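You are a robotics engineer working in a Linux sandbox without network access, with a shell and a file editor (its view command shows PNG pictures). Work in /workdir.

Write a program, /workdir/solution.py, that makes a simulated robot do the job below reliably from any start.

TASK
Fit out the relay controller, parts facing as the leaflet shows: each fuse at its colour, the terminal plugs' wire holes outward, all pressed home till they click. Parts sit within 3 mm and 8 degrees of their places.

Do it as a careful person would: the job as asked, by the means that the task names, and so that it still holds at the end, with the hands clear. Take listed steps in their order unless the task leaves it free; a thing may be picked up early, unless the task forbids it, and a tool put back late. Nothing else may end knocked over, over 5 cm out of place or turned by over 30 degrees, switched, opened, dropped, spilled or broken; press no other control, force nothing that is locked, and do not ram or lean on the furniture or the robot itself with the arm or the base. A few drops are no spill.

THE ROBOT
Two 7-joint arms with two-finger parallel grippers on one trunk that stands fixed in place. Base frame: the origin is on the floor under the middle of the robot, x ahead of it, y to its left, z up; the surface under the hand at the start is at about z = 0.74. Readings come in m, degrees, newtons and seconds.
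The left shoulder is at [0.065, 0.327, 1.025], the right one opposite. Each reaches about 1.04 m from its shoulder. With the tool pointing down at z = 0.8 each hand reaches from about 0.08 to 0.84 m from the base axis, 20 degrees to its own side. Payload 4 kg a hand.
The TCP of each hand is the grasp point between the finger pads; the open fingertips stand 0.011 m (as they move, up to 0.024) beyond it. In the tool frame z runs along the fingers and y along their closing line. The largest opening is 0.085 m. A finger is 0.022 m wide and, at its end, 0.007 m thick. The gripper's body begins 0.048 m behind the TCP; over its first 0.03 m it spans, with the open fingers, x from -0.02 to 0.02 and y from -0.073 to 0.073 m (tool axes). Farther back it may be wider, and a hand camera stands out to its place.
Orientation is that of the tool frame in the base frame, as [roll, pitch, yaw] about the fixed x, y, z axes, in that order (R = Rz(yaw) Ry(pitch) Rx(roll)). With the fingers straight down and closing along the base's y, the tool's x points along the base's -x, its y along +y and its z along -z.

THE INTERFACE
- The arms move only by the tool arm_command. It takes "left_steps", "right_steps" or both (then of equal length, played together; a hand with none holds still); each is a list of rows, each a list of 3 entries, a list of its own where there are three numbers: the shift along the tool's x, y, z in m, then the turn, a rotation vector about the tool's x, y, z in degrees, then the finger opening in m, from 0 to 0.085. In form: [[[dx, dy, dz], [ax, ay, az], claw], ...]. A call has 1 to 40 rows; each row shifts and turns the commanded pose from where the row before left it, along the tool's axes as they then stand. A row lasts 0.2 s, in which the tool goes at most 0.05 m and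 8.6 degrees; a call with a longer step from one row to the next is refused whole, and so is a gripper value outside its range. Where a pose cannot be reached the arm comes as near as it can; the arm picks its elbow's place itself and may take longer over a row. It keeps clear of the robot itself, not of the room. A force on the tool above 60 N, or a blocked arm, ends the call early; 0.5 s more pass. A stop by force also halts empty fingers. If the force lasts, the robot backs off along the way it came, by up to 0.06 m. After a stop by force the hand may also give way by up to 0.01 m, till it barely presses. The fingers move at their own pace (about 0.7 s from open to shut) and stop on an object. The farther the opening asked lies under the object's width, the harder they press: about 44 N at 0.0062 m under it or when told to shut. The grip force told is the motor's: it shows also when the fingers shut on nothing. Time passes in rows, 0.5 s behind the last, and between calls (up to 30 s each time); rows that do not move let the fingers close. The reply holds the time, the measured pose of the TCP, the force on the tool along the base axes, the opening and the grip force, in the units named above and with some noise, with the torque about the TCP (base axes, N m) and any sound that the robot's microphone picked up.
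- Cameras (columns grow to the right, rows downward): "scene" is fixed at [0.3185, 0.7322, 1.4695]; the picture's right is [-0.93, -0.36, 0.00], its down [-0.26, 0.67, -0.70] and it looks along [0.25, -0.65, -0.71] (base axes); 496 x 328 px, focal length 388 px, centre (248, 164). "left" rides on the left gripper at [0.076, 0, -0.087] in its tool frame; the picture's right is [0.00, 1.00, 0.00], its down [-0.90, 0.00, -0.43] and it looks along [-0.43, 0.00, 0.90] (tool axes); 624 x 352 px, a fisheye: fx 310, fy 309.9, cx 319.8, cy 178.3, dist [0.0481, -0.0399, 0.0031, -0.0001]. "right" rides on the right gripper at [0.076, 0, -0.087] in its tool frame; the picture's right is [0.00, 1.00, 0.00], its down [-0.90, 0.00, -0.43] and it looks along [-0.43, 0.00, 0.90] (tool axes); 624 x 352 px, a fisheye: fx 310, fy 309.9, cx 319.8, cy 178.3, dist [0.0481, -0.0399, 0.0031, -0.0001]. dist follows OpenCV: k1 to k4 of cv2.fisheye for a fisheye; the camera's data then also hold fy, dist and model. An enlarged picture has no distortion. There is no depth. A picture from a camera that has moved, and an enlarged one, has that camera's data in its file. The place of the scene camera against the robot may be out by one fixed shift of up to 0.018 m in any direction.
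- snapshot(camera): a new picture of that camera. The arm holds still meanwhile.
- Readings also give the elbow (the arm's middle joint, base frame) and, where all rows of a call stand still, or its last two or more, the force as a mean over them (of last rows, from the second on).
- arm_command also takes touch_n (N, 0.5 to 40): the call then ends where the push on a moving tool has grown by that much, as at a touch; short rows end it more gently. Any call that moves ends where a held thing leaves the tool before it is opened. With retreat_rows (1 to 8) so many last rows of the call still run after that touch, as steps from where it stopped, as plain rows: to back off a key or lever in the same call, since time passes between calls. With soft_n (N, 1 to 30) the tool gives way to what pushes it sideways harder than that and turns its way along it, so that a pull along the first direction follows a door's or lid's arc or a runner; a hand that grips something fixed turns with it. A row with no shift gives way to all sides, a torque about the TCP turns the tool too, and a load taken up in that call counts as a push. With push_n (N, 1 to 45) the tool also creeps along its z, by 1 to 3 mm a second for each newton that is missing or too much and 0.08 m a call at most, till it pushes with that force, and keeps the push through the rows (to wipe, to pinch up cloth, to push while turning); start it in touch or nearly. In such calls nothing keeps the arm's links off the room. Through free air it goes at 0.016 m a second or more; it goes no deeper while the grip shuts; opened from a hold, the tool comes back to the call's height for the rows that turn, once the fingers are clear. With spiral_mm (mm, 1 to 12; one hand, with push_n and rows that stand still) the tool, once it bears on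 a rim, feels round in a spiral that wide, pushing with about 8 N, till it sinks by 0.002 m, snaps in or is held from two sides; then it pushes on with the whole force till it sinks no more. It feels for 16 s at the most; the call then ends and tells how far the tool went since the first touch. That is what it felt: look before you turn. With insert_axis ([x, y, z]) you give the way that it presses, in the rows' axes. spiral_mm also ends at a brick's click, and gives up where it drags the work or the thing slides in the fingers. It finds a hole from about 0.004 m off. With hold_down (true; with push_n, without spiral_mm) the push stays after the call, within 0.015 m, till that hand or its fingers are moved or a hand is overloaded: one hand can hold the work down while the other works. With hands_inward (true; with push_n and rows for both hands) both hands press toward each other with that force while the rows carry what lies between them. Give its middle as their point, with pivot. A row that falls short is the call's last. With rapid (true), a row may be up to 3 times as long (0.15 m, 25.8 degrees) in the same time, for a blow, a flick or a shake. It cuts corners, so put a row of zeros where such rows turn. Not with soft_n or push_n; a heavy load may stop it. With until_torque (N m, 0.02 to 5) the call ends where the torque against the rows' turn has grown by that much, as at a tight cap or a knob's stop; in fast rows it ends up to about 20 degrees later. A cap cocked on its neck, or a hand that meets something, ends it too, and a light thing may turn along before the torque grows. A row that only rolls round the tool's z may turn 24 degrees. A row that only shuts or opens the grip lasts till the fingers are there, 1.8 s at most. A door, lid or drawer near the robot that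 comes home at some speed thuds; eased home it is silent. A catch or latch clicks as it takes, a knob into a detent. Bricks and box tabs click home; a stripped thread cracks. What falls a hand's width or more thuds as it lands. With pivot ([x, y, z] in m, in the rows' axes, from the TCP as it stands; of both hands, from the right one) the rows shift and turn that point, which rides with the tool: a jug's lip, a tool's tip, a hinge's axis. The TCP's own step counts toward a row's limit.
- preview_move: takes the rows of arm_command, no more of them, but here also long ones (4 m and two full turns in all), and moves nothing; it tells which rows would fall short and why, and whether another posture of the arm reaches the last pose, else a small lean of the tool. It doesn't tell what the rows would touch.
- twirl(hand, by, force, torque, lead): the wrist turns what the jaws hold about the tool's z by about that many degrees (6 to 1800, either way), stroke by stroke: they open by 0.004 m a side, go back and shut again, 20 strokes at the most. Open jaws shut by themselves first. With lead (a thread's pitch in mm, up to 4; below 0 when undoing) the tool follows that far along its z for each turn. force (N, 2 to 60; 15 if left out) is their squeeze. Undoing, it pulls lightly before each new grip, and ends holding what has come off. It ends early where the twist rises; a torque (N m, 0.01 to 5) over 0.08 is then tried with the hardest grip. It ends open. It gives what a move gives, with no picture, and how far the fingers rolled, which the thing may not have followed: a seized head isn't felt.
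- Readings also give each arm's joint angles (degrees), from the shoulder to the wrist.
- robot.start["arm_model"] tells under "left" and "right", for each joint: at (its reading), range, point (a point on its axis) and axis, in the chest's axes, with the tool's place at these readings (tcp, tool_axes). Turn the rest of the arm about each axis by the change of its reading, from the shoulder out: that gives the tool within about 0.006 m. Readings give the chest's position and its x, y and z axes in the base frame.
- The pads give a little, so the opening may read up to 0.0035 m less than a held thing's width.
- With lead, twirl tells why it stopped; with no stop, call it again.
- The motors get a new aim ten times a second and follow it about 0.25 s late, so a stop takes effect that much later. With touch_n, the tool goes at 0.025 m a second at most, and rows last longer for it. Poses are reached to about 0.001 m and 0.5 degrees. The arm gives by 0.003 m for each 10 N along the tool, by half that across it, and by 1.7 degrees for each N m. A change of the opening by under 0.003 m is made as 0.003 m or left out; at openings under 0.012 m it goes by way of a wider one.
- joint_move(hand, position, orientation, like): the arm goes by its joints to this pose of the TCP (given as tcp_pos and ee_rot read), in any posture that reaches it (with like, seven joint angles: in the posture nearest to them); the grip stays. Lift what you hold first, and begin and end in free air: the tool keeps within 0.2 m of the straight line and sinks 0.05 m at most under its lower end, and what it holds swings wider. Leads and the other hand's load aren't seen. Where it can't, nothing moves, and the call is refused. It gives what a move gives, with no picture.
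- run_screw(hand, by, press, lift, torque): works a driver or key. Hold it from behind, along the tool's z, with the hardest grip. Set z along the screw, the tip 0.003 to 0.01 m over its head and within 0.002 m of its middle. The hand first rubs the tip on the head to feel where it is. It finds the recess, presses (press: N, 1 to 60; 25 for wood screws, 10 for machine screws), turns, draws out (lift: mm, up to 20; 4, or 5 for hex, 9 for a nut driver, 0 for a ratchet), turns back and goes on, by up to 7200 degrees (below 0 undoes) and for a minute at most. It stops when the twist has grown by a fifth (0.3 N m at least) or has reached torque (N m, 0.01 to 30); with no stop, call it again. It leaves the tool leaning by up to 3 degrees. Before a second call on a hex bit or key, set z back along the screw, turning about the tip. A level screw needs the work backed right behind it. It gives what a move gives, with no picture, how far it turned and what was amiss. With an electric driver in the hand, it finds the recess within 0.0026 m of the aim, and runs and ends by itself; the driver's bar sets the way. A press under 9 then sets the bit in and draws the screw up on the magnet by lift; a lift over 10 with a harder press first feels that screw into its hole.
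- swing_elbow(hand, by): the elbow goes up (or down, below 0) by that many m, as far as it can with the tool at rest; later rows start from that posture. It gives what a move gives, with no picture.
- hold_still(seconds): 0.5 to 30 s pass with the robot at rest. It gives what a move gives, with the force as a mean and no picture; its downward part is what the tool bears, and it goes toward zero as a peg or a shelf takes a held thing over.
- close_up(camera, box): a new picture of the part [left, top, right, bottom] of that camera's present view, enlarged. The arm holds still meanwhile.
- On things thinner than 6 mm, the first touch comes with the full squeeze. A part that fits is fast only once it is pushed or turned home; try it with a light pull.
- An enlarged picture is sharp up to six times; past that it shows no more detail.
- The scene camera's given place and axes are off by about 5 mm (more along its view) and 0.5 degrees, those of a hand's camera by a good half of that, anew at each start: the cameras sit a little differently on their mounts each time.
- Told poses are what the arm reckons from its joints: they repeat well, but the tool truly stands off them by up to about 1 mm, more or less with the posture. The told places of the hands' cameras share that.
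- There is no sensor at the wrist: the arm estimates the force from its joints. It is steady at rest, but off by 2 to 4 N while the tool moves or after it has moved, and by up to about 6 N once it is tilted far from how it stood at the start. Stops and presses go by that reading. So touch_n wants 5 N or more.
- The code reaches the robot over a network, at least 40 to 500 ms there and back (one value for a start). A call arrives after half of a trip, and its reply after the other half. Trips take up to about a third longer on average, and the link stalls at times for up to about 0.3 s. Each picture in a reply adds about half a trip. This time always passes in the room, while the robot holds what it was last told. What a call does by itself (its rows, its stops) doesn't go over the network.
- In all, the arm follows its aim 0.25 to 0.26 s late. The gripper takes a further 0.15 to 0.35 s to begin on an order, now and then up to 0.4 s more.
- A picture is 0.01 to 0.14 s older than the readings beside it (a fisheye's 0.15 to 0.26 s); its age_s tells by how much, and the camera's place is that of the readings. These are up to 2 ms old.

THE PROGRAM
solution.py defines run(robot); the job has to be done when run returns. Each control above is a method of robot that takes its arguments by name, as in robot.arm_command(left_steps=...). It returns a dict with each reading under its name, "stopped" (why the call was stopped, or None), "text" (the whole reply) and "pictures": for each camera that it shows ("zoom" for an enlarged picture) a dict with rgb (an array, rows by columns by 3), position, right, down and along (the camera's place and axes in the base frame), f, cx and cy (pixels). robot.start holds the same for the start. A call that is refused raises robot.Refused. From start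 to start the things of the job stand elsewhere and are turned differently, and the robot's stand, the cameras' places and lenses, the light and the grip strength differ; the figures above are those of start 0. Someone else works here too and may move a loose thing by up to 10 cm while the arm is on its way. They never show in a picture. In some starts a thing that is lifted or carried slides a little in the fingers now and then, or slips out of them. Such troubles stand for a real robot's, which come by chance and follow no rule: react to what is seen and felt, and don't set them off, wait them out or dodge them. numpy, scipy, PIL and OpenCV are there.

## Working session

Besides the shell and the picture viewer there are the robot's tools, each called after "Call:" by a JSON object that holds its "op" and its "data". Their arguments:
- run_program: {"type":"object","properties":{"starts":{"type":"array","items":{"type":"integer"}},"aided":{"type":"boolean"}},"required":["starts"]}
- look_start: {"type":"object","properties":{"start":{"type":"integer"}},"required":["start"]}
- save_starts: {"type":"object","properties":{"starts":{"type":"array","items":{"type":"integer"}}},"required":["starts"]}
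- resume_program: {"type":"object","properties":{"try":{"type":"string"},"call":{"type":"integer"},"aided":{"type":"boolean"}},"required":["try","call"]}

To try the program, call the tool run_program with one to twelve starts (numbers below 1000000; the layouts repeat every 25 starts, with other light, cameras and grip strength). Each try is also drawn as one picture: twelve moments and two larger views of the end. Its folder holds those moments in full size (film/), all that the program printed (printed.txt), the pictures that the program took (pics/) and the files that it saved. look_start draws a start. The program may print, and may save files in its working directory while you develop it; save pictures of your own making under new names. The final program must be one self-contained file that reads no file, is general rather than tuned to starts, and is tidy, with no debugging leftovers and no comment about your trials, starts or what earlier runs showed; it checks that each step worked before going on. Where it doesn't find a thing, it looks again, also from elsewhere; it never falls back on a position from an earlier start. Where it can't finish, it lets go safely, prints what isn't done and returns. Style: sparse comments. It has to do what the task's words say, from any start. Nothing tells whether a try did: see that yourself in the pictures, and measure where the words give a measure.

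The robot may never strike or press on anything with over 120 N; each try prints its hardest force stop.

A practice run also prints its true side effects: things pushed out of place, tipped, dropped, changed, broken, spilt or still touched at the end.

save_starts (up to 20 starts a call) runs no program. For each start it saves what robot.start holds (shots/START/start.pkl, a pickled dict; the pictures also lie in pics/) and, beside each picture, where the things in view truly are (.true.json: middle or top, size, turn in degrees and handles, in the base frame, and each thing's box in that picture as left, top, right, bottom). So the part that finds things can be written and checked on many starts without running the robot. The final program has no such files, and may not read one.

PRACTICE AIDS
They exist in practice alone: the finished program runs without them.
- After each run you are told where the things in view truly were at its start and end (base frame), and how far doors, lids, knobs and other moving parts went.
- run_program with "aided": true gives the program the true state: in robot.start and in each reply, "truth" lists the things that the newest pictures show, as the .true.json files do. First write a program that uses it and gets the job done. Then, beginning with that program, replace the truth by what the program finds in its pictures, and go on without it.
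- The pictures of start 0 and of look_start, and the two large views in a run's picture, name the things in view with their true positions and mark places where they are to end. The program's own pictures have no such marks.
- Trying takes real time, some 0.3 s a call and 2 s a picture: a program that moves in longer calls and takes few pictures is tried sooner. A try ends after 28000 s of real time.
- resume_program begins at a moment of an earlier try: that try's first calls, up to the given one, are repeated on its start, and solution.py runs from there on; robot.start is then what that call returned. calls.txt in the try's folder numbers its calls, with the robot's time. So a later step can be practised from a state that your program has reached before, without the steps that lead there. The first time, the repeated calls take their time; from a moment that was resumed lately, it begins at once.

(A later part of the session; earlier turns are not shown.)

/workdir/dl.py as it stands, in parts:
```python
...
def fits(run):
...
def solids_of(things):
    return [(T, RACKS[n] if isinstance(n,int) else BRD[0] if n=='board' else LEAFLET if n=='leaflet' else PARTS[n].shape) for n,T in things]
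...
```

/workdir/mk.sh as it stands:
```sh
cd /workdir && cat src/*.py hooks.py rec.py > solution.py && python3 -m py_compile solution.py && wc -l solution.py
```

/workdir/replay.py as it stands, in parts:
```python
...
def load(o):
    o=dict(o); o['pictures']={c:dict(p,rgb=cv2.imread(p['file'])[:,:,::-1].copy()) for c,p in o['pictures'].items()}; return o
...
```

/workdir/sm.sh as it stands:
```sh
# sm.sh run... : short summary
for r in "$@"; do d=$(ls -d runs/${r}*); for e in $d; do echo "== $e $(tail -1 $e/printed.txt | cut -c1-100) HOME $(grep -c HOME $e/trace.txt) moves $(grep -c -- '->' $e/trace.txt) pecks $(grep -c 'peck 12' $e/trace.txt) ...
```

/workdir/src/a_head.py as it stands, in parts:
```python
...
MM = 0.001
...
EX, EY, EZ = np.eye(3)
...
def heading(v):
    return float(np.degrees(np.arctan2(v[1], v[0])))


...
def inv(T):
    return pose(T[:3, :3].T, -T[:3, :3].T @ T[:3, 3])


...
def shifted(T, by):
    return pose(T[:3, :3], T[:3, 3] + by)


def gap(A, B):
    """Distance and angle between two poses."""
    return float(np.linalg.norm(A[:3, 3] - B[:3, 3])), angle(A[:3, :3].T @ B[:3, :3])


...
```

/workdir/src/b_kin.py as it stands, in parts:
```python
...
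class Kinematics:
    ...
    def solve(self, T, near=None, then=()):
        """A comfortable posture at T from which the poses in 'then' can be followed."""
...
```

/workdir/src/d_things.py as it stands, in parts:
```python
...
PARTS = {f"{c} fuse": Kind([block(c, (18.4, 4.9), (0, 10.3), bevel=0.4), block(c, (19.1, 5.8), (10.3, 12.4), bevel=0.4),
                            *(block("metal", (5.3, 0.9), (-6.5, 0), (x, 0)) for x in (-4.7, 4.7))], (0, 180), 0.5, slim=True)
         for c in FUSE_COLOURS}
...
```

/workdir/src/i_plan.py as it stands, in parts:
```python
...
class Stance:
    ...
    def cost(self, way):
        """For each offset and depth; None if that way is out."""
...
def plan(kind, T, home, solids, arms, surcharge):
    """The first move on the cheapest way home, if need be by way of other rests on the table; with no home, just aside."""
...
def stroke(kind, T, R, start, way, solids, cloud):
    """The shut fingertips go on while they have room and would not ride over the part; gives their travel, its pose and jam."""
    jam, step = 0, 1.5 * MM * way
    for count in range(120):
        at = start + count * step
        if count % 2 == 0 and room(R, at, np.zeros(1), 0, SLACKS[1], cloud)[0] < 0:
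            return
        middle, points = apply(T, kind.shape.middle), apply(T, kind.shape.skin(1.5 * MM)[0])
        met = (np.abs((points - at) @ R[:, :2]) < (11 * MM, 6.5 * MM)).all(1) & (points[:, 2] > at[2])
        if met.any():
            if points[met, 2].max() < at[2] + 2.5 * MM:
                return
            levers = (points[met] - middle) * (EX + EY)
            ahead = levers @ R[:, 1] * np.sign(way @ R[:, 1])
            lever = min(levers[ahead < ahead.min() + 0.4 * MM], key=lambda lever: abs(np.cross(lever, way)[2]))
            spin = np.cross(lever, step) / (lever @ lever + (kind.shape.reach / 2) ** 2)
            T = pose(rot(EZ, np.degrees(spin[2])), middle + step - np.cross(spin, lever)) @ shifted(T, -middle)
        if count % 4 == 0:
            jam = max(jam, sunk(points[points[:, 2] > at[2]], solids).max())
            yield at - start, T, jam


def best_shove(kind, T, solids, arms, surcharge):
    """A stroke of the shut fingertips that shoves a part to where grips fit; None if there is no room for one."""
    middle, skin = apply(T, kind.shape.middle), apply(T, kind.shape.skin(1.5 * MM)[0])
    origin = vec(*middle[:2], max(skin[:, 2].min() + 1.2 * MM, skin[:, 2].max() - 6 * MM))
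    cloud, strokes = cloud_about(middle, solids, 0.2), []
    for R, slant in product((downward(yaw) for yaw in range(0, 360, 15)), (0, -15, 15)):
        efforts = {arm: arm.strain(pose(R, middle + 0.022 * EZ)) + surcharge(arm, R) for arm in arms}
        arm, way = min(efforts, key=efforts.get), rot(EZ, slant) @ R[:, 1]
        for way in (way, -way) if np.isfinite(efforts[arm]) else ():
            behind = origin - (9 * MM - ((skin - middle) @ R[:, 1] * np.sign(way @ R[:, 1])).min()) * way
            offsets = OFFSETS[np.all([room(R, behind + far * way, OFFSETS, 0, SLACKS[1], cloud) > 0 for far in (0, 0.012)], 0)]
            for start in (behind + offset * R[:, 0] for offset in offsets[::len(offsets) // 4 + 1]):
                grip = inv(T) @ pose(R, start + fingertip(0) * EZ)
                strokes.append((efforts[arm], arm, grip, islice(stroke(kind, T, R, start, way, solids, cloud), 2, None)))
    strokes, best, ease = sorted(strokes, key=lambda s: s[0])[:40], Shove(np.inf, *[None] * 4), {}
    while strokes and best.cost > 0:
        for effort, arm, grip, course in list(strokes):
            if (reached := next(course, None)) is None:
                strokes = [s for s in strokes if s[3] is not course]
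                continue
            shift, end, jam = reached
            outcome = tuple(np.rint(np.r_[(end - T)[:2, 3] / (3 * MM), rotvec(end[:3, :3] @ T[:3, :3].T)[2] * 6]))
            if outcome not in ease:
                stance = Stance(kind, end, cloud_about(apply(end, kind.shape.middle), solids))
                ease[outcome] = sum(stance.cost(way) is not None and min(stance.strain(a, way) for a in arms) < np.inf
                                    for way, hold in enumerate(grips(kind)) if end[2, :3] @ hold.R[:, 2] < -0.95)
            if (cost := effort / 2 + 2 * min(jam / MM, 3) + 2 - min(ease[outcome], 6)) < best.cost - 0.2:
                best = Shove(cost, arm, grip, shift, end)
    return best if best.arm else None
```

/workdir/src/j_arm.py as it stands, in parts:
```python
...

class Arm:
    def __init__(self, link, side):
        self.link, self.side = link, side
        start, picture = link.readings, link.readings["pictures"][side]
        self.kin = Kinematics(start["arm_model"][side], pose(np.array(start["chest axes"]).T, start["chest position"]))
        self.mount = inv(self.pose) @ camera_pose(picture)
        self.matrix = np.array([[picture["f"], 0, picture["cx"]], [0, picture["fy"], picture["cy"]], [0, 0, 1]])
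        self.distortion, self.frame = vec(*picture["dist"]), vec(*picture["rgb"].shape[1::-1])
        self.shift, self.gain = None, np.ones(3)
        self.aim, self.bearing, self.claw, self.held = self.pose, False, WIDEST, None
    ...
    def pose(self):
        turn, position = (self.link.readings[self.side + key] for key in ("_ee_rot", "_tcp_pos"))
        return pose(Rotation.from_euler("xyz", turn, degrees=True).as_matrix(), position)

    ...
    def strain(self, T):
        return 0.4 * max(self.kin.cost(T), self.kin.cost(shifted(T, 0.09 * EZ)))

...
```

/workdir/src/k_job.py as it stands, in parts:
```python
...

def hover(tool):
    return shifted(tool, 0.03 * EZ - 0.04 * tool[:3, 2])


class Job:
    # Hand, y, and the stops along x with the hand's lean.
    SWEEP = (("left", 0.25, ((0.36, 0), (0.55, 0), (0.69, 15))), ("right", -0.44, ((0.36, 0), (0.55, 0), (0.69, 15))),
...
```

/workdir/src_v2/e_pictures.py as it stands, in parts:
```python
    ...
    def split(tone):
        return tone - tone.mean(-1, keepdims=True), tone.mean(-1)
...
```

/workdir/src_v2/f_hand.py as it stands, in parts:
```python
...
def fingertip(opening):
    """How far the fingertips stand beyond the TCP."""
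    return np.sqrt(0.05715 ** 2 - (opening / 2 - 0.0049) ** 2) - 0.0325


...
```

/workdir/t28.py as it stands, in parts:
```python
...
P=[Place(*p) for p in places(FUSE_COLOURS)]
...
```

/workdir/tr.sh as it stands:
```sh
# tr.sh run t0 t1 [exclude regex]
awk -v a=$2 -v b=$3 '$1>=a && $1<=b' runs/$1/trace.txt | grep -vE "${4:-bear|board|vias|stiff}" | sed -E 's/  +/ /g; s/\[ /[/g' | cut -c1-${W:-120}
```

View /workdir/v/a.png

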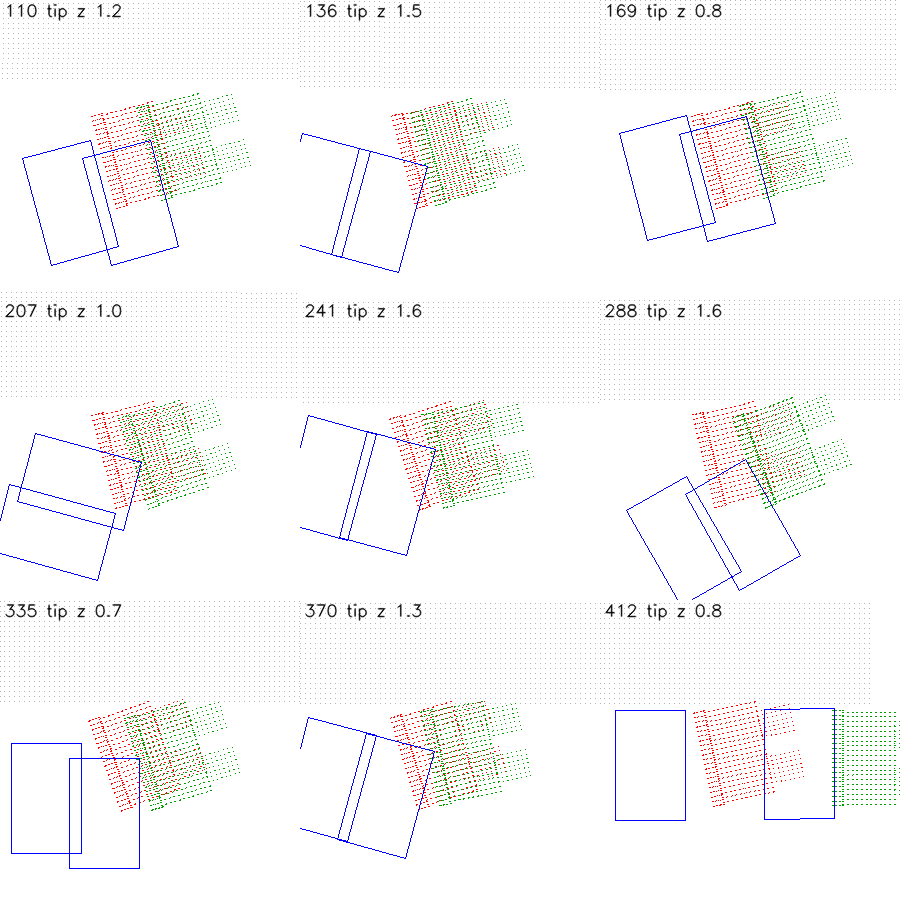

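```bash
cd /workdir && python3 - <<'E'
p='src/i_plan.py'; s=open(p).read()
s=s.replace("(kind.shape.reach / 2) ** 2)","(1.5 * kind.shape.reach) ** 2)")
old=s[s.index("            for start in (behind + offset"):s.index("    strokes, best, ease =")]
new='''            if len(offsets):
                start = behind + (offset := min(offsets, key=abs)) * R[:, 0]
                grip, course = inv(T) @ pose(R, start + fingertip(0) * EZ), stroke(kind, T, R, start, way, solids, cloud)
                strokes.append((efforts[arm] + 0.4 * max(abs(offset) / MM - 3, 0), arm, grip, islice(course, 2, None)))
'''
s=s.replace(old,new); open(p,'w').write(s)
E
python3 t36.py 042_start9 | cut -c1-90; cat t28.py | head -20; cat > t37.py <<'E'
exec(open('/workdir/t28.py').read().split('rng=')[0])
for a in sys.argv[1:]:
    run,*ts=a.split(':'); FF=[f for f in fits(run) if f['what']=='locate']
    for t in ts:
        f=min(FF,key=lambda f:abs(f['t']-float(t))); k=PARTS[f['name']]; t0=time.time()
        m=best_shove(k,f['new'],solids_of(f['things']),job.arms,lambda *a:0)
        tool=f['new']@m.grip
        print(run,t,f"{time.time()-t0:.1f}s cost {m.cost:.1f} finger yaw {heading(tool[:3,0])%180:.0f} shift",m.shift[:2]/MM,'yaw %.0f > %.0f'%(heading(f['new'][:3,0])%180,heading(m.end[:3,0])%180))
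E
python3 t37.py 042_start9:100:116:142:175:213:247:294:341:376 042_start13:190
```

```text
110 finger yaw 15 shift [  0. -12.] part yaw 15 pred 16 got 15 moved pred [  0.07 -10.5 ] 
136 finger yaw 165 shift [ -3.  -11.4] part yaw 15 pred 18 got 15 moved pred [-0.73 -4.2 ]
169 finger yaw 15 shift [ -0.2 -12. ] part yaw 15 pred 15 got 15 moved pred [0. 0.] got [ 
207 finger yaw 75 shift [10.1 -5.2] part yaw 15 pred 15 got 18 moved pred [0. 0.] got [ 0.
241 finger yaw 165 shift [ -3.1 -11.8] part yaw 18 pred 19 got 13 moved pred [-1.8  -7.27]
288 finger yaw 30 shift [  3.3 -11.8] part yaw 14 pred 23 got 20 moved pred [ 3.83 -8.45] 
335 finger yaw 0 shift [ -3.  -11.6] part yaw 20 pred 23 got 17 moved pred [-1.38 -7.2 ] g
370 finger yaw 165 shift [ -3.3 -11.6] part yaw 17 pred 19 got 12 moved pred [-1.76 -7.23]
412 finger yaw 0 shift [  0.3 -29.7] part yaw 12 pred 2 got 0 moved pred [ -1.49 -27.61] g
exec(open('/workdir/dl.py').read())
trace=lambda *a:None
class Fake:
    def __init__(s,st): s.start=st
D=survey(28); job=Job(Fake(D['start'])); F=furn(28); B=F[0][0]
P=[Place(*p) for p in places(FUSE_COLOURS)]
rng=np.random.default_rng(int(sys.argv[1]))
for idx,n in eval(sys.argv[2]):
    pl=P[idx]; k=PARTS[pl.name]; solids=F+[(B@p.T,PARTS[p.name].shape) for p in P[:idx]]
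    res=[]; t0=time.time()
    while len(res)<n:
        up=k.rests[rng.integers(1,len(k.rests))]
        if k.unrest(pose(toward(up,EZ)))>0.07: continue
        R=rot(EZ,rng.uniform(0,360))@toward(up,EZ); c=apply(B,vec(rng.uniform(-.12,.12),rng.uniform(-.07,.07),0))
        T=pose(R,c-vec(*(R@k.shape.middle)[:2],(k.hull@R[2]).min()-1e-4))
        if sunk(apply(T,k.shape.skin(2*MM)[0]),solids).max()>0: continue
        m=plan(k,T,B@pl.T,solids,job.arms,lambda *a:0)
        res.append('N' if m is None else 'G' if m.gentle else 'R' if m.rough else 'S' if m.goal.seat else 't')
        if m is None: print('   none',pl.name,np.round(apply(inv(B),c)[:2]*1000),round(heading((inv(B)@T)[:3,0])),np.round(up,1))
    print(idx,pl.name,''.join(sorted(res)),round((time.time()-t0)/n,1),flush=True)
042_start9 100 5.8s cost -4.0 finger yaw 15 shift [  0. -84.] yaw 15 > 17
042_start9 116 3.7s cost -4.0 finger yaw 15 shift [  0. -72.] yaw 15 > 17
042_start9 142 2.0s cost 2.0 finger yaw 15 shift [  3.11 -11.59] yaw 15 > 15
042_start9 175 1.7s cost 2.0 finger yaw 180 shift [  0. -12.] yaw 15 > 9
042_start9 213 1.8s cost 2.0 finger yaw 0 shift [  0. -12.] yaw 18 > 12
042_start9 247 1.7s cost 2.3 finger yaw 0 shift [  0. -12.] yaw 13 > 6
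042_start9 294 3.4s cost -2.3 finger yaw 180 shift [  0. -42.] yaw 20 > 180
042_start9 341 1.7s cost 2.1 finger yaw 0 shift [  0. -12.] yaw 17 > 11
042_start9 376 1.6s cost 2.2 finger yaw 0 shift [  0. -12.] yaw 12 > 5
042_start13 190 1.5s cost -4.0 finger yaw 120 shift [-11.59  -3.11] yaw 115 > 118
```

```bash
cd /workdir && python3 - <<'E'
p='src/i_plan.py'; s=open(p).read()
s=s.replace('''            if len(offsets):
                start = behind + (offset := min(offsets, key=abs)) * R[:, 0]
''','''            for offset in {offsets[np.abs(offsets - wish * MM).argmin()] for wish in (0, -4.5, 4.5) if len(offsets)}:
                start = behind + offset * R[:, 0]
''').replace("[:40], Shove","[:60], Shove")
open(p,'w').write(s)
E
python3 t37.py 042_start9:100:116:142:175:213:247:294:341:376 042_start13:190
```

```text
042_start9 100 6.3s cost -4.0 finger yaw 15 shift [  0. -84.] yaw 15 > 17
042_start9 116 4.1s cost -4.0 finger yaw 15 shift [  0. -72.] yaw 15 > 17
042_start9 142 2.5s cost 2.0 finger yaw 15 shift [  3.11 -11.59] yaw 15 > 15
042_start9 175 2.1s cost 2.0 finger yaw 180 shift [  0. -12.] yaw 15 > 9
042_start9 213 2.3s cost 2.0 finger yaw 0 shift [  0. -12.] yaw 18 > 12
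042_start9 247 3.4s cost -3.2 finger yaw 15 shift [  0. -48.] yaw 13 > 13
042_start9 294 5.3s cost -2.3 finger yaw 180 shift [  0. -42.] yaw 20 > 180
042_start9 341 2.7s cost -3.2 finger yaw 15 shift [  0. -30.] yaw 17 > 17
042_start9 376 2.1s cost 2.2 finger yaw 0 shift [  0. -12.] yaw 12 > 5
042_start13 190 2.4s cost -4.0 finger yaw 120 shift [-11.59  -3.11] yaw 115 > 118
```

```bash
cd /workdir && python3 - <<'E'
p='src/i_plan.py'; s=open(p).read()
old="            if (cost := effort / 2 + 2 * min(jam / MM, 3) + 2 - min(ease[outcome], 6)) < best.cost - 0.2:\n"
new="""            gain = min(ease[outcome], 6) + min(gap(end, T)[0] / 0.03, 1)
            if (cost := effort / 2 + 2 * min(jam / MM, 3) + 3 - gain) < best.cost - 0.2:
"""
assert old in s; s=s.replace(old,new)
open(p,'w').write(s)
E
python3 t37.py 042_start9:100:116:142:175:213:247:294:341:376 042_start13:190; W=150 bash tr.sh 042_start13 135 162 'bear|peck'; W=150 bash tr.sh 042_start12 95 250 'xxx'
```

```text
042_start9 100 5.9s cost -4.0 finger yaw 15 shift [  0. -84.] yaw 15 > 17
042_start9 116 4.0s cost -4.0 finger yaw 15 shift [  0. -72.] yaw 15 > 17
042_start9 142 2.7s cost 2.0 finger yaw 165 shift [ -0. -36.] yaw 15 > 168
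042_start9 175 2.3s cost 2.7 finger yaw 180 shift [  0. -12.] yaw 15 > 9
042_start9 213 2.4s cost 2.3 finger yaw 0 shift [  0. -24.] yaw 18 > 5
042_start9 247 3.4s cost -3.2 finger yaw 15 shift [  0. -48.] yaw 13 > 13
042_start9 294 5.4s cost -2.3 finger yaw 180 shift [  0. -42.] yaw 20 > 180
042_start9 341 2.9s cost -3.2 finger yaw 15 shift [  0. -30.] yaw 17 > 17
042_start9 376 2.2s cost 2.9 finger yaw 0 shift [  0. -12.] yaw 12 > 5
042_start13 190 2.5s cost -3.3 finger yaw 120 shift [-11.59  -3.11] yaw 115 > 118
 135.4 shown 0.8134252 0.82 0.97 err [-0.1 -0.7 0. ] tilt 0/0 yaw 90/-90.0
 135.4 HOME red fuse
 146.2 blue fuse -> seat left [0.58 0.31 0.74] tilt 87 lean 37>50 w 19 cost 9.8 
 146.2 TROUBLE Trouble out of reach
 152.0 search []
 152.0 blue fuse -> seat left [0.58 0.31 0.74] tilt 87 lean 37>50 w 19 cost 12.3 
 152.0 TROUBLE Trouble out of reach
 156.4 search []
 156.4 blue fuse -> seat left [0.58 0.31 0.74] tilt 87 lean 37>50 w 19 cost 12.7 shallow 
 156.4 TROUBLE Trouble out of reach
 161.0 search []
 161.0 blue fuse -> shove left [-8.49 -8.49 0. ] -3.99
 99.6 (stiff fit 0.85 0.13 0.01 )
 99.6 held 1.03 [-0.49 0.08 -0.17] 0.0 err [0.4 -0. 0.7] tilt 0/0 yaw -90/-90.0
 99.6 board 0.72 [0.62 0.2 0.03] 752.63 -90.0
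 102.9 (stiff fit 1.02 0.05 0.01 )
 102.9 held 1.02 [0.52 0.01 0.32] 8.16 err [0.2 -0.9 0.2] tilt 8/0 yaw -90/-90.0
 102.9 board 0.6 [-0.16 0.16 -0. ] 752.63 -89.87
 107.7 bear 5 [-0.1 0. -0.1] [0.2 0. 4.1]
 108.9 bear 12 [-0.2 0. 0. ] [-0.2 0.2 9.4]
 108.9 peck 12 [-0.29 0.87 0.59] 0.0
 113.0 bear 5 [-0.1 0. 0. ] [-1.2 -2.4 3.3]
 114.2 bear 12 [-0.1 0. -1.4] [-1.1 -2.5 6.9]
 114.2 peck 12 [-1.2 0.27 -1.71] 1.4
 115.4 bear 16 [-0.3 0. -2.5] [-0.6 -2.6 10.3]
 115.4 peck 16 [-1.2 0.47 -2.81] 2.5
 116.6 bear 20 [-0.5 -0.1 -4.5] [0.9 -3.2 12. ]
 117.8 bear 25 [-0.6 0.1 -4.8] [-0.8 -2. 19.1]
 119.0 bear 30 [-0.7 0.1 -4.8] [-1.2 -1.9 23.2]
 120.2 bear 36 [-0.8 0.2 -4.8] [-1.1 -2. 27. ]
 121.8 PUSHED 0 4.8
 122.8 held 1.14 [0.04 -0. 0.02] 0.0 err [0.5 -0.5 0.4] tilt 1/7 yaw -90/-90.0
 122.8 started 0.72 1.33
 126.4 red fuse press left lean 0 w 6 cost 1.3
 131.5 shown 0.44656593 0.4 0.76 err [1.3 0.5 2.1] tilt 0/7 yaw -90/-90.0
 138.6 gripped 5.5 of 5.8 [-0.42 0.41 -0.4 ] [-2.2 0.4 1.6] 37.1
 140.6 bear 20 [-0.4 0.3 -0.2] [-2.3 0.7 16. ]
 141.8 bear 25 [-0.5 0.4 -0.3] [-2.5 1.2 20. ]
 143.0 bear 30 [-0.8 0.4 -0.3] [-2.1 2.2 23.6]
 144.2 bear 36 [-0.9 0.5 -0.4] [-2.4 2.4 28.9]
 145.7 PUSHED 0 0.4
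 147.3 TROUBLE Trouble the red fuse does not click
 156.3 down [-0.19 -0.23 2.42]
 168.6 search []
 168.6 red fuse -> seat left [0.44 -0.1 0.75] tilt 2 lean 2>0 w 6 cost 1.0 
 184.5 locate 1.5 7.06 88.74 err [-1.2 0.2 0.6] tilt 88/87 yaw 88/-90.0
 184.5 other plan (0.019196593169236078, 98.56509371792357)
 191.4 red fuse -> seat right [0.44 -0.1 0.74] tilt 88 lean 48>40 w 19 cost 8.3 
 207.0 locate 1.56 1.79 1.94 err [0.6 0.3 0.6] tilt 88/87 yaw 90/-90.0
 209.6 locate 1.63 0.44 0.08 err [0.1 0.3 0.6] tilt 88/87 yaw -90/-90.0
 217.3 gripped 19.2 of 19.1 [0.09 -0.42 0.34] [3.2 1.1 2.2] 39.1
 220.2 vias 1
 227.6 (stiff fit 1.1 0.13 0.02 )
 227.6 held 1.14 [0.06 0.01 0.22] 3.13 err [1.4 0.1 0.7] tilt 3/0 yaw -90/-90.0
 227.6 board 0.69 [-0.18 0.05 0.05] 752.69 -89.99
 231.2 held 1.37 [0. -0.04 0. ] 0.0 err [1.3 -0.1 0.9] tilt 0/4 yaw -90/-90.0
 231.2 board 0.72 [-0.2 0.06 0.15] 752.84 -90.02
 235.2 bear 5 [-0.1 -0.2 -1.3] [0.6 0.9 5. ]
 236.6 bear 12 [-0.2 -0.1 -1.1] [0.9 1.3 9.4]
 236.6 peck 12 [-0.71 -0.26 -1.39] 1.1
 237.8 bear 16 [-0.5 -0.1 -2.6] [1.1 1.8 11.7]
 237.8 peck 16 [-1.01 -0.26 -2.89] 2.6
 239.0 bear 20 [-0.4 -0.1 -3.6] [0.7 1.8 14.8]
 239.0 peck 20 [-0.91 -0.26 -3.89] 3.6
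 239.9 bear 17 [-0.3 -0.1 -3.7] [-0.1 0.9 14.8]
 241.1 heard snap
 241.1 bear 21 [-0.3 -0.1 -6.7] [1.9 2.4 12.8]
 242.3 PUSHED 1 6.6
 246.7 shown 0.7892727 0.7 0.85 err [0.5 -0.5 0.3] tilt 0/1 yaw -90/-90.0
 246.7 HOME red fuse
 247.9 blue fuse -> seat right [0.78 0.21 0.74] tilt 88 lean 38>50 w 19 cost 10.4 shallow 
```

```bash
cd /workdir && cat > t38.py <<'E'
exec(open('/workdir/t28.py').read().split('rng=')[0])
f=min(fits('042_start13'),key=lambda f:abs(f['t']-135.4)); th=f['things']
T=[T for n,T in th if n=='blue fuse'][0]; so=solids_of([x for x in th if x[0]!='blue fuse']); B=dict(th)['board']
m=plan(PARTS['blue fuse'],T,B@P[1].T,so,job.arms,lambda *a:0); tool=T@m.grip; arm=m.arm; print(arm.side,m.cost,tool)
for X in (tool,shifted(tool,.09*EZ),hover(tool),shifted(hover(tool),.025*EZ),shifted(hover(tool),.065*EZ)):
    print(arm.kin.cost(X),arm.kin.solve(X),arm.kin.solve(X,None,[hover(tool),tool]))
E
python3 t38.py
```

```text
left 9.304419 [[ 0.73  0.4  -0.56  0.59]
 [ 0.32 -0.91 -0.25  0.31]
 [-0.61  0.   -0.79  0.77]
 [ 0.    0.    0.    1.  ]]
0.658466360521467 [ -7.38  76.97 -10.23  34.08  -3.3  104.38 -21.77] None
3.5552618165214063 [ -9.58  71.54 -20.99  31.52   3.9  112.76 -27.  ] None
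inf None None
inf None None
inf None None
```

```bash
cd /workdir && python3 - <<'E'
p='src/j_arm.py'; s=open(p).read()
s=s.replace("return 0.4 * max(self.kin.cost(T), self.kin.cost(shifted(T, 0.09 * EZ)))","return 0.4 * max(self.kin.cost(P) for P in (T, shifted(T, 0.09 * EZ), shifted(hover(T), 0.03 * EZ)))")
s=s.replace('''class Arm:
''','''def hover(tool):
    return shifted(tool, 0.03 * EZ - 0.04 * tool[:3, 2])


class Arm:
''')
open(p,'w').write(s)
p='src/k_job.py'; s=open(p).read()
s=s.replace('''def hover(tool):
    return shifted(tool, 0.03 * EZ - 0.04 * tool[:3, 2])


''','')
open(p,'w').write(s)
E
python3 t38.py | head -1; bash mk.sh
```

```text
left 10.269681 [[-0.91 -0.4   0.04  0.58]
2233 solution.py
```

Call:
{"op": "run_program", "data": {"starts": [17,18,20,21,22], "aided": true}}

```text
start 17: the program ran to its end; ended at 1315 s after 701 calls; force stops 0; side effects: none; picture: runs/043_start17/film.png
truly, at the start (base frame, m): red fuse middle [0.609, 0.155, 0.742], turned -30.0 degrees; blue fuse middle [0.58, 0.277, 0.754], turned -90.0 degrees; yellow fuse middle [0.667, 0.079, 0.742], turned -89.0 degrees; green fuse middle [0.451, 0.229, 0.742], turned 95.0 degrees; green terminal plug middle [0.371, 0.285, 0.746], turned -69.0 degrees; green terminal plug middle [0.381, 0.161, 0.746], turned 130.0 degrees; green terminal plug middle [0.505, 0.181, 0.756], turned -90.0 degrees; green terminal plug middle [0.517, 0.083, 0.748], turned -114.0 degrees; blue display module middle [0.65, -0.195, 0.751], turned -170.0 degrees; purple control module middle [0.55, -0.5, 0.749], turned -10.0 degrees; red radio module middle [0.704, -0.358, 0.754], turned 146.0 degrees; white knob middle [0.65, -0.247, 0.748], turned -168.0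 degrees; orange relay middle [0.641, 0.387, 0.75], turned 24.0 degrees; orange relay middle [0.665, 0.229, 0.765], turned -90.0 degrees; orange relay middle [0.804, 0.179, 0.75], turned 151.0 degrees; orange relay middle [0.665, 0.133, 0.765], turned -90.0 degrees
truly, at the end (base frame, m): red fuse middle [0.55, 0.028, 0.764], turned -90.0 degrees; blue fuse middle [0.55, -0.013, 0.764], turned -90.0 degrees; yellow fuse middle [0.55, -0.054, 0.764], turned 90.0 degrees; green fuse middle [0.55, -0.095, 0.764], turned 90.0 degrees; green terminal plug middle [0.506, -0.013, 0.766], turned -90.0 degrees; green terminal plug middle [0.506, -0.054, 0.766], turned -91.0 degrees; green terminal plug middle [0.506, 0.028, 0.766], turned -90.0 degrees; green terminal plug middle [0.506, -0.095, 0.766], turned -90.0 degrees; blue display module middle [0.606, -0.156, 0.764], turned -90.0 degrees; purple control module middle [0.558, -0.156, 0.764], turned -90.0 degrees; red radio module middle [0.51, -0.138, 0.769], turned -90.0 degrees; white knob middle [0.51, -0.178, 0.77], turned 157.0 degrees; orange relay middle [0.598, -0.054, 0.775], turned -90.0 degrees; orange relay middle [0.598, -0.013, 0.775], turned -90.0 degrees; orange relay middle [0.598, -0.095, 0.775], turned 90.0 degrees; orange relay middle [0.598, 0.028, 0.775], turned 90.0 degrees
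All parts are fitted.

start 18: the program ran to its end; ended at 1221 s after 707 calls; force stops 0; side effects: none; picture: runs/043_start18/film.png
truly, at the start (base frame, m): red fuse middle [0.63, 0.181, 0.754], turned -90.0 degrees; blue fuse middle [0.575, 0.208, 0.742], turned -121.0 degrees; yellow fuse middle [0.63, 0.133, 0.754], turned -90.0 degrees; green fuse middle [0.63, 0.229, 0.754], turned -90.0 degrees; green terminal plug middle [0.505, 0.285, 0.746], turned -129.0 degrees; green terminal plug middle [0.433, 0.138, 0.756], turned -74.0 degrees; green terminal plug middle [0.537, 0.099, 0.746], turned -96.0 degrees; green terminal plug middle [0.616, 0.07, 0.749], turned -20.0 degrees; blue display module middle [0.516, -0.217, 0.749], turned 138.0 degrees; purple control module middle [0.754, -0.228, 0.749], turned 125.0 degrees; red radio module middle [0.741, -0.327, 0.754], turned -175.0 degrees; white knob middle [0.797, -0.46, 0.748], turned -110.0 degrees; orange relay middle [0.774, 0.287, 0.75], turned 60.0 degrees; orange relay middle [0.876, 0.218, 0.75], turned 2.0 degrees; orange relay middle [0.675, 0.232, 0.75], turned -97.0 degrees; orange relay middle [0.771, 0.03, 0.75], turned -106.0 degrees
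truly, at the end (base frame, m): red fuse middle [0.6, 0.028, 0.764], turned -90.0 degrees; blue fuse middle [0.6, -0.013, 0.764], turned 90.0 degrees; yellow fuse middle [0.6, -0.054, 0.764], turned -90.0 degrees; green fuse middle [0.6, -0.095, 0.764], turned -90.0 degrees; green terminal plug middle [0.556, -0.013, 0.766], turned -90.0 degrees; green terminal plug middle [0.556, 0.028, 0.766], turned -90.0 degrees; green terminal plug middle [0.556, -0.054, 0.766], turned -90.0 degrees; green terminal plug middle [0.556, -0.095, 0.766], turned -90.0 degrees; blue display module middle [0.656, -0.156, 0.764], turned -90.0 degrees; purple control module middle [0.608, -0.156, 0.764], turned -90.0 degrees; red radio module middle [0.56, -0.138, 0.769], turned -90.0 degrees; white knob middle [0.56, -0.178, 0.77], turned -13.0 degrees; orange relay middle [0.648, -0.054, 0.775], turned 90.0 degrees; orange relay middle [0.648, -0.095, 0.775], turned 90.0 degrees; orange relay middle [0.648, 0.028, 0.775], turned -90.0 degrees; orange relay middle [0.648, -0.013, 0.775], turned -90.0 degrees
All parts are fitted.

start 20: the program ran to its end; ended at 1321 s after 696 calls; force stops 0; side effects: none; picture: runs/043_start20/film.png
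truly, at the start (base frame, m): red fuse middle [0.502, 0.116, 0.742], turned -3.0 degrees; blue fuse middle [0.652, 0.35, 0.742], turned -105.0 degrees; yellow fuse middle [0.732, 0.033, 0.742], turned 19.0 degrees; green fuse middle [0.528, 0.059, 0.742], turned -100.0 degrees; green terminal plug middle [0.484, 0.276, 0.746], turned 45.0 degrees; green terminal plug middle [0.555, 0.179, 0.756], turned -90.0 degrees; green terminal plug middle [0.41, 0.056, 0.746], turned -129.0 degrees; green terminal plug middle [0.468, 0.012, 0.746], turned -73.0 degrees; blue display module middle [0.627, -0.297, 0.749], turned 0.0 degrees; purple control module middle [0.705, -0.332, 0.749], turned -95.0 degrees; red radio module middle [0.533, -0.35, 0.754], turned -87.0 degrees; white knob middle [0.765, -0.156, 0.748], turned 54.0 degrees; orange relay middle [0.782, 0.281, 0.75], turned -115.0 degrees; orange relay middle [0.715, 0.179, 0.765], turned -90.0 degrees; orange relay middle [0.788, 0.067, 0.75], turned 113.0 degrees; orange relay middle [0.673, 0.025, 0.753], turned 90.0 degrees
truly, at the end (base frame, m): red fuse middle [0.6, -0.022, 0.764], turned 90.0 degrees; blue fuse middle [0.6, -0.063, 0.764], turned 90.0 degrees; yellow fuse middle [0.6, -0.104, 0.764], turned 90.0 degrees; green fuse middle [0.6, -0.145, 0.764], turned 90.0 degrees; green terminal plug middle [0.555, -0.145, 0.766], turned -90.0 degrees; green terminal plug middle [0.556, -0.022, 0.766], turned -90.0 degrees; green terminal plug middle [0.556, -0.063, 0.766], turned -90.0 degrees; green terminal plug middle [0.556, -0.104, 0.766], turned -90.0 degrees; blue display module middle [0.656, -0.206, 0.764], turned -90.0 degrees; purple control module middle [0.608, -0.206, 0.764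], turned -90.0 degrees; red radio module middle [0.56, -0.188, 0.769], turned -90.0 degrees; white knob middle [0.56, -0.228, 0.77], turned 153.0 degrees; orange relay middle [0.648, -0.104, 0.775], turned 90.0 degrees; orange relay middle [0.648, -0.063, 0.775], turned -90.0 degrees; orange relay middle [0.648, -0.145, 0.775], turned 90.0 degrees; orange relay middle [0.648, -0.023, 0.775], turned -90.0 degrees
All parts are fitted.

start 21: the program ran to its end; ended at 1394 s after 765 calls; force stops 0; side effects: none; picture: runs/043_start21/film.png
truly, at the start (base frame, m): red fuse middle [0.597, 0.156, 0.742], turned 1.0 degrees; blue fuse middle [0.724, 0.33, 0.742], turned -23.0 degrees; yellow fuse middle [0.726, 0.034, 0.742], turned 5.0 degrees; green fuse middle [0.63, 0.179, 0.754], turned -90.0 degrees; green terminal plug middle [0.462, 0.129, 0.746], turned 104.0 degrees; green terminal plug middle [0.437, 0.084, 0.746], turned 30.0 degrees; green terminal plug middle [0.402, 0.034, 0.746], turned 28.0 degrees; green terminal plug middle [0.475, -0.083, 0.746], turned 179.0 degrees; blue display module middle [0.771, -0.475, 0.749], turned -144.0 degrees; purple control module middle [0.473, -0.357, 0.749], turned -121.0 degrees; red radio module middle [0.692, -0.407, 0.753], turned -66.0 degrees; white knob middle [0.764, -0.392, 0.748], turned 143.0 degrees; orange relay middle [0.883, 0.142, 0.75], turned -143.0 degrees; orange relay middle [0.761, 0.212, 0.75], turned -93.0 degrees; orange relay middle [0.813, 0.152, 0.75], turned 110.0 degrees; orange relay middle [0.779, -0.008, 0.75], turned 135.0 degrees
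truly, at the end (base frame, m): red fuse middle [0.6, -0.022, 0.764], turned 90.0 degrees; blue fuse middle [0.6, -0.063, 0.764], turned 90.0 degrees; yellow fuse middle [0.6, -0.104, 0.764], turned 90.0 degrees; green fuse middle [0.6, -0.145, 0.764], turned -90.0 degrees; green terminal plug middle [0.556, -0.104, 0.766], turned -90.0 degrees; green terminal plug middle [0.556, -0.063, 0.766], turned -90.0 degrees; green terminal plug middle [0.556, -0.022, 0.766], turned -90.0 degrees; green terminal plug middle [0.556, -0.145, 0.766], turned -90.0 degrees; blue display module middle [0.656, -0.206, 0.764], turned -90.0 degrees; purple control module middle [0.608, -0.206, 0.764], turned -90.0 degrees; red radio module middle [0.56, -0.188, 0.769], turned -90.0 degrees; white knob middle [0.56, -0.228, 0.77], turned 132.0 degrees; orange relay middle [0.648, -0.145, 0.775], turned -90.0 degrees; orange relay middle [0.648, -0.022, 0.775], turned 90.0 degrees; orange relay middle [0.648, -0.103, 0.775], turned 90.0 degrees; orange relay middle [0.648, -0.063, 0.775], turned 90.0 degrees
All parts are fitted.

start 22: the program ran to its end; ended at 1767 s after 829 calls; force stops 0; side effects: none; picture: runs/043_start22/film.png
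truly, at the start (base frame, m): red fuse middle [0.569, 0.195, 0.754], turned -93.0 degrees; blue fuse middle [0.574, 0.291, 0.754], turned -93.0 degrees; yellow fuse middle [0.591, 0.082, 0.743], turned 139.0 degrees; green fuse middle [0.611, 0.158, 0.742], turned -8.0 degrees; green terminal plug middle [0.357, 0.25, 0.746], turned -96.0 degrees; green terminal plug middle [0.403, 0.212, 0.746], turned -174.0 degrees; green terminal plug middle [0.378, 0.057, 0.746], turned 159.0 degrees; green terminal plug middle [0.346, 0.013, 0.746], turned -64.0 degrees; blue display module middle [0.358, -0.249, 0.749], turned 145.0 degrees; purple control module middle [0.523, -0.453, 0.749], turned -1.0 degrees; red radio module middle [0.665, -0.148, 0.754], turned 62.0 degrees; white knob middle [0.668, -0.425, 0.748], turned -90.0 degrees; orange relay middle [0.75, 0.347, 0.75], turned -56.0 degrees; orange relay middle [0.665, 0.229, 0.765], turned -90.0 degrees; orange relay middle [0.624, 0.19, 0.75], turned 95.0 degrees; orange relay middle [0.651, 0.084, 0.75], turned 165.0 degrees
truly, at the end (base frame, m): red fuse middle [0.55, 0.028, 0.764], turned -90.0 degrees; blue fuse middle [0.55, -0.013, 0.764], turned 90.0 degrees; yellow fuse middle [0.55, -0.054, 0.764], turned 90.0 degrees; green fuse middle [0.55, -0.095, 0.764], turned 90.0 degrees; green terminal plug middle [0.506, -0.013, 0.766], turned -89.0 degrees; green terminal plug middle [0.506, -0.095, 0.766], turned -90.0 degrees; green terminal plug middle [0.506, -0.054, 0.766], turned -89.0 degrees; green terminal plug middle [0.506, 0.028, 0.766], turned -90.0 degrees; blue display module middle [0.606, -0.156, 0.764], turned -90.0 degrees; purple control module middle [0.558, -0.156, 0.764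], turned -90.0 degrees; red radio module middle [0.51, -0.138, 0.769], turned -90.0 degrees; white knob middle [0.51, -0.178, 0.77], turned -45.0 degrees; orange relay middle [0.598, -0.096, 0.775], turned -90.0 degrees; orange relay middle [0.598, 0.028, 0.775], turned 90.0 degrees; orange relay middle [0.598, -0.013, 0.775], turned 90.0 degrees; orange relay middle [0.598, -0.054, 0.775], turned -90.0 degrees
All parts are fitted.
```

```bash
cd /workdir; bash sm.sh 043
```

```text
== runs/043_start17 All parts are fitted. HOME 16 moves 22 pecks 16 end 1306.8 
 149.1 TROUBLE Trouble the red fuse does not come away
 193.2 TROUBLE Slipped the part left the fingers
 378.2 REFUSED joint_move it found no way there; nothing moved
 407.5  started 3.65 1.73
== runs/043_start18 All parts are fitted. HOME 16 moves 21 pecks 16 end 1215.3 
 160.6 REFUSED joint_move it found no way there; nothing moved
 189.5  started 3.58 1.34
 904.3  started 3.11 1.34
== runs/043_start20 All parts are fitted. HOME 16 moves 21 pecks 17 end 1312.3 
 232.2 REFUSED joint_move it found no way there; nothing moved
 302.0 REFUSED joint_move it found no way there; nothing moved
1275.9 REFUSED joint_move it found no way there; nothing moved
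== runs/043_start21 All parts are fitted. HOME 16 moves 25 pecks 16 end 1387.5 
  88.0 red fuse -> shove left [-7.76 28.98  0.  ] -1.6
 124.3  shoved [-9.35 35.51  0.67] [-9.32 34.77  0.  ] [-0.5  0.  -0.9]
 294.8  started 3.06 0.95
 353.3 TROUBLE Trouble the fingers did not close on the yellow fuse
 369.8 gone yellow fuse [0.73 0.03 0.74] -0.9408291
1250.1 REFUSED joint_move it found no way there; nothing moved
== runs/043_start22 All parts are fitted. HOME 16 moves 22 pecks 32 end 1744.1 
 367.3  started 4.04 1.48
 527.3 TROUBLE Slipped the part left the fingers
 803.2 REFUSED joint_move it found no way there; nothing moved
1091.3 TROUBLE Trouble the part does not enter its socket
1154.7 TROUBLE Trouble the fingers did not close on the radio module
1174.5 gone radio module [ 0.4  -0.02  0.75] -0.93331236
1529.2 REFUSED joint_move it found no way there; nothing moved
```

```bash
cd /workdir && W=140 bash tr.sh 043_start17 100 200 'bear|peck' | head -30; echo; W=140 bash tr.sh 043_start22 940 1260 'bear|stiff' | head -80
```

```text
 111.1 red fuse -> table 87 left [0.61 0.16 0.74] tilt 88 lean 2>3 w 25 cost 21.6 shallow rough
 123.2 locate 1.59 2.03 2.06 err [-1. -0.7 0.6] tilt 87/87 yaw -31/-30.0
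 129.2 locate 1.52 0.43 0.19 err [-0.7 -0.3 0.6] tilt 88/87 yaw 150/-30.0
 142.9 gripped 21.8 of 25.31 [1.14 0.28 0.36] [-0.5 -0.3 5.8] 22.9
 149.1 TROUBLE Trouble the red fuse does not come away
 163.7 search []
 163.7 red fuse -> table 87 left [0.61 0.15 0.74] tilt 88 lean 2>3 w 25 cost 21.1 shallow rough
 169.8 locate 1.55 3.16 0.28 err [0.6 -0.2 0.6] tilt 88/87 yaw 149/-30.0
 175.9 locate 1.46 0.11 0.33 err [0.6 -0.1 0.5] tilt 88/87 yaw 150/-30.0
 189.8 gripped 24.8 of 25.31 [0.8 2.25 -1.13] [0.9 1.2 4.2] 22.0
 193.2 heard thud
 193.2 TROUBLE Slipped the part left the fingers
 197.8 found red fuse [0.62 0.16 0.74] err [0.7 0.9 0.6] tilt 87/87 yaw 155/-25.0
 197.8 search []
 197.8 red fuse -> table 87 left [0.62 0.16 0.74] tilt 87 lean 3>3 w 25 cost 21.3 rough

 943.0 locate 1.4 0.26 0.03 err [0.5 -0.6 0.4] tilt 0/0 yaw 62/62.0
 953.0 gripped 30.0 of 30.0 [-0.38 -0.05 0.21] [0.3 0.3 0.2] 38.0
 967.3 held 0.89 [1.43 0.1 1.99] -0.01 err [1.3 -0.5 3. ] tilt 0/4 yaw -90/-87.0
 967.3 board 0.8 [-0.29 0.36 0.04] 752.56 -89.87
 972.1 held 1.02 [-0.16 -0.03 0.67] -0.01 err [1.4 0. 1.9] tilt 0/4 yaw -90/-87.0
 972.1 board 0.8 [0.05 0.04 -0.06] 752.5 -89.87
 980.1 peck 12 [-0.98 0.14 0.48] 0.4
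 986.2 peck 12 [1.52 0.43 1.88] 0.1
 992.6 peck 12 [-1.58 -0.26 0.08] 0.1
 994.1 peck 16 [-1.48 -0.16 0.08] 0.1
 995.5 peck 20 [-1.68 -0.16 -0.02] 0.2
1002.3 peck 12 [-1.38 -0.26 0.08] 0.4
1003.8 peck 16 [-1.38 -0.26 -0.02] 0.5
1005.3 peck 20 [-1.38 -0.16 -0.12] 0.6
1006.8 peck 24 [-1.28 0.04 -0.42] 0.9
1013.3 peck 12 [0.52 0.24 1.28] -0.1
1019.7 peck 12 [0.42 -1.06 1.38] 0.0
1026.2 peck 12 [-1.58 -0.06 -0.12] 0.1
1027.7 peck 16 [-1.58 0.04 -0.22] 0.2
1029.2 peck 20 [-1.58 0.04 -0.32] 0.3
1036.0 peck 12 [-1.58 0.44 -0.22] 0.2
1037.5 peck 16 [-1.48 0.44 -0.42] 0.4
1039.0 peck 20 [-1.48 0.54 -0.52] 0.5
1040.5 peck 24 [-1.48 0.44 -0.92] 0.9
1046.8 peck 12 [-1.68 0.04 -0.42] 1.0
1048.3 peck 16 [-1.58 0.04 -0.52] 1.1
1049.9 peck 20 [-1.58 0.14 -0.52] 1.1
1051.2 peck 24 [-1.48 0.14 -0.62] 1.2
1058.0 peck 12 [-3.98 0.74 1.38] -0.1
1064.4 peck 12 [-1.68 -0.06 -0.32] 0.2
1065.9 peck 16 [-1.68 0.04 -0.42] 0.3
1067.4 peck 20 [-1.68 0.14 -0.52] 0.4
1074.0 peck 12 [-4.18 0.04 1.18] 0.0
1080.2 peck 12 [-1.28 -1.86 0.98] 0.0
1086.8 peck 12 [-1.28 0.84 -0.22] 0.7
1088.3 peck 16 [-1.28 0.74 -0.32] 0.8
1089.8 peck 20 [-1.28 0.64 -0.72] 1.2
1091.3 peck 24 [-1.38 0.54 -0.82] 1.3
1091.3 TROUBLE Trouble the part does not enter its socket
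1102.0 down [-0.44 0.33 1.88]
1120.7 search []
1120.7 radio module -> seat right [0.4 -0.02 0.75] tilt 1 lean 1>0 w 28 cost 1.2 
1138.7 locate 1.53 2.17 3.41 err [0.2 0.2 -0.5] tilt 0/0 yaw -87/-87.0
1143.2 locate 1.43 0.15 0.23 err [0.2 0. -0.5] tilt 0/0 yaw -86/-87.0
1152.9 gripped 0.0 of 28.0 [-0.14 0.58 0.09] [0.7 -0.2 0.6] 28.6
1154.7 TROUBLE Trouble the fingers did not close on the radio module
1174.5 gone radio module [0.4 -0.02 0.75] -0.93331236
1174.5 found radio module [0.39 0.06 0.75] err [0.5 -0.1 -0.5] tilt 0/0 yaw -87/-87.0
1174.5 search []
1174.5 radio module -> seat right [0.39 0.06 0.75] tilt 0 lean 0>0 w 28 cost 1.2 
1192.5 locate 1.45 0.5 0.23 err [0.1 0.2 -0.5] tilt 0/0 yaw -86/-87.0
1196.9 locate 1.44 0.04 0.06 err [0.1 0.2 -0.5] tilt 0/0 yaw -86/-87.0
1206.6 gripped 28.0 of 28.0 [0.28 -0.1 -0.08] [0.2 0.4 -1. ] 37.5
1214.2 held 1.26 [-0.33 -0.05 1.04] -0.01 err [-0. 0.8 -0.7] tilt 0/1 yaw -90/-90.0
1214.2 board 0.81 [0.11 0.37 0.08] 752.58 -89.93
1218.8 held 1.45 [0.04 0.04 -0.03] -0.02 err [-0.4 1.1 -0.5] tilt 0/1 yaw -90/-90.0
1218.8 board 0.78 [0. -0.1 -0.02] 752.56 -89.89
1226.4 peck 12 [0.46 0.38 -4.91] 1.6
1228.1 heard snap
1229.5 PUSHED 1 5.8
1234.5 shown 0.41419584 0.81 0.91 err [-0. 0.2 -0.9] tilt 0/1 yaw -90/-90.0
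1234.5 HOME radio module
1236.4 knob -> seat right [0.67 -0.42 0.75] tilt 0 lean 0>0 w 19 cost 1.1 
1244.0 locate 1.37 0.8 0.29 err [0.6 0.9 -0.2] tilt 0/0 yaw -43/-90.0
1249.1 locate 1.3 0.27 1.61 err [0.6 0.6 -0.1] tilt 0/0 yaw -30/-90.0
1259.4 gripped 18.5 of 18.97 [-0. 0.27 0.16] [1. 0.5 0. ] 37.7
```

```bash
cd /workdir && ls runs | grep -E "start(10|14|19|35|39|44)$" | tr '\n' ' '; echo; head -c 1500 x3.py; echo ----; for f in x*.py; do echo "$f: $(grep -m1 -E '^#|"""' $f | cut -c1-120)"; done; python3 - <<'E'
import json
for s in (10,14,19):
    for t in json.load(open(f'/workdir/shots/{s}/pics/000_scene.true.json'))['things']:
        if 'module' in t['name'] or 'board' in t['name'] or 'controller' in t['name']: print(s,{k:v for k,v in t.items() if k!='box'})
E
```

```text
007_start10 007_start14 007_start19 011_start35 012_start39 012_start44 021_start10 022_start10 023_start10 027_start19 028_start19 029_start19 030_start10 031_start10 
def run(robot):
    link,arm,tr=bare(robot,'right'); T0=arm.pose
    def show(w): print(w,((arm.pose[:3,3]-T0[:3,3])/MM).round(1),np.degrees(rotvec(T0[:3,:3].T@arm.pose[:3,:3])).round(1),link.readings['right_force'],link.readings['right_ft_torque'],round(arm.opening*1000,1),tr('control'))
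    P=pose(T0[:3,:3],(0.641,-0.02,0.754))
    for name,ax,a in (('z',EZ,6),('z',EZ,-6),('x',EX,5),('x',EX,-5),('y',EY,10),('y',EY,-10)):
        arm.bearing=True; arm.line(P@pose(rot(ax,a))@inv(P)@T0,step=2*MM); show((name,a))
    arm.bearing=True; arm.line(T0); show('back')
    for h in (0.02,0.03):
        arm.bearing=True; arm.line(shifted(T0,h*EZ),step=2*MM); show(('up',h))
----
x1.py: 
x10.py: 
x11.py: 
x2.py: 
x3.py: 
x4.py: 
x5.py: 
x6.py: 
x7.py: 
x8.py: 
x9.py: 
xb.py: 
xr.py: 
10 {'name': 'blue display module', 'centre': [0.431, -0.341, 0.749], 'size': [0.048, 0.03, 0.019], 'yaw': 129.0, 'tilt': 0, 'foot_top_z': [0.74, 0.759]}
10 {'name': 'purple control module', 'centre': [0.641, -0.02, 0.754], 'size': [0.05, 0.028, 0.019], 'yaw': -168.0, 'tilt': 1, 'foot_top_z': [0.744, 0.764]}
10 {'name': 'red radio module', 'centre': [0.635, -0.45, 0.754], 'size': [0.03, 0.028, 0.029], 'yaw': 76.0, 'tilt': 0, 'foot_top_z': [0.74, 0.769]}
14 {'name': 'blue display module', 'centre': [0.46, -0.152, 0.749], 'size': [0.048, 0.03, 0.019], 'yaw': 24.0, 'tilt': 0, 'foot_top_z': [0.74, 0.759]}
14 {'name': 'purple control module', 'centre': [0.803, -0.332, 0.749], 'size': [0.05, 0.028, 0.019], 'yaw': 40.0, 'tilt': 0, 'foot_top_z': [0.74, 0.759]}
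14 {'name': 'red radio module', 'centre': [0.619, -0.055, 0.759], 'size': [0.03, 0.028, 0.029], 'yaw': -88.0, 'tilt': 0, 'foot_top_z': [0.745, 0.774]}
19 {'name': 'blue display module', 'centre': [0.453, -0.349, 0.749], 'size': [0.048, 0.03, 0.019], 'yaw': -130.0, 'tilt': 0, 'foot_top_z': [0.74, 0.759]}
19 {'name': 'purple control module', 'centre': [0.663, -0.429, 0.749], 'size': [0.05, 0.028, 0.019], 'yaw': -116.0, 'tilt': 0, 'foot_top_z': [0.74, 0.759]}
19 {'name': 'red radio module', 'centre': [0.639, -0.082, 0.759], 'size': [0.03, 0.028, 0.029], 'yaw': -115.0, 'tilt': 0, 'foot_top_z': [0.745, 0.774]}
```

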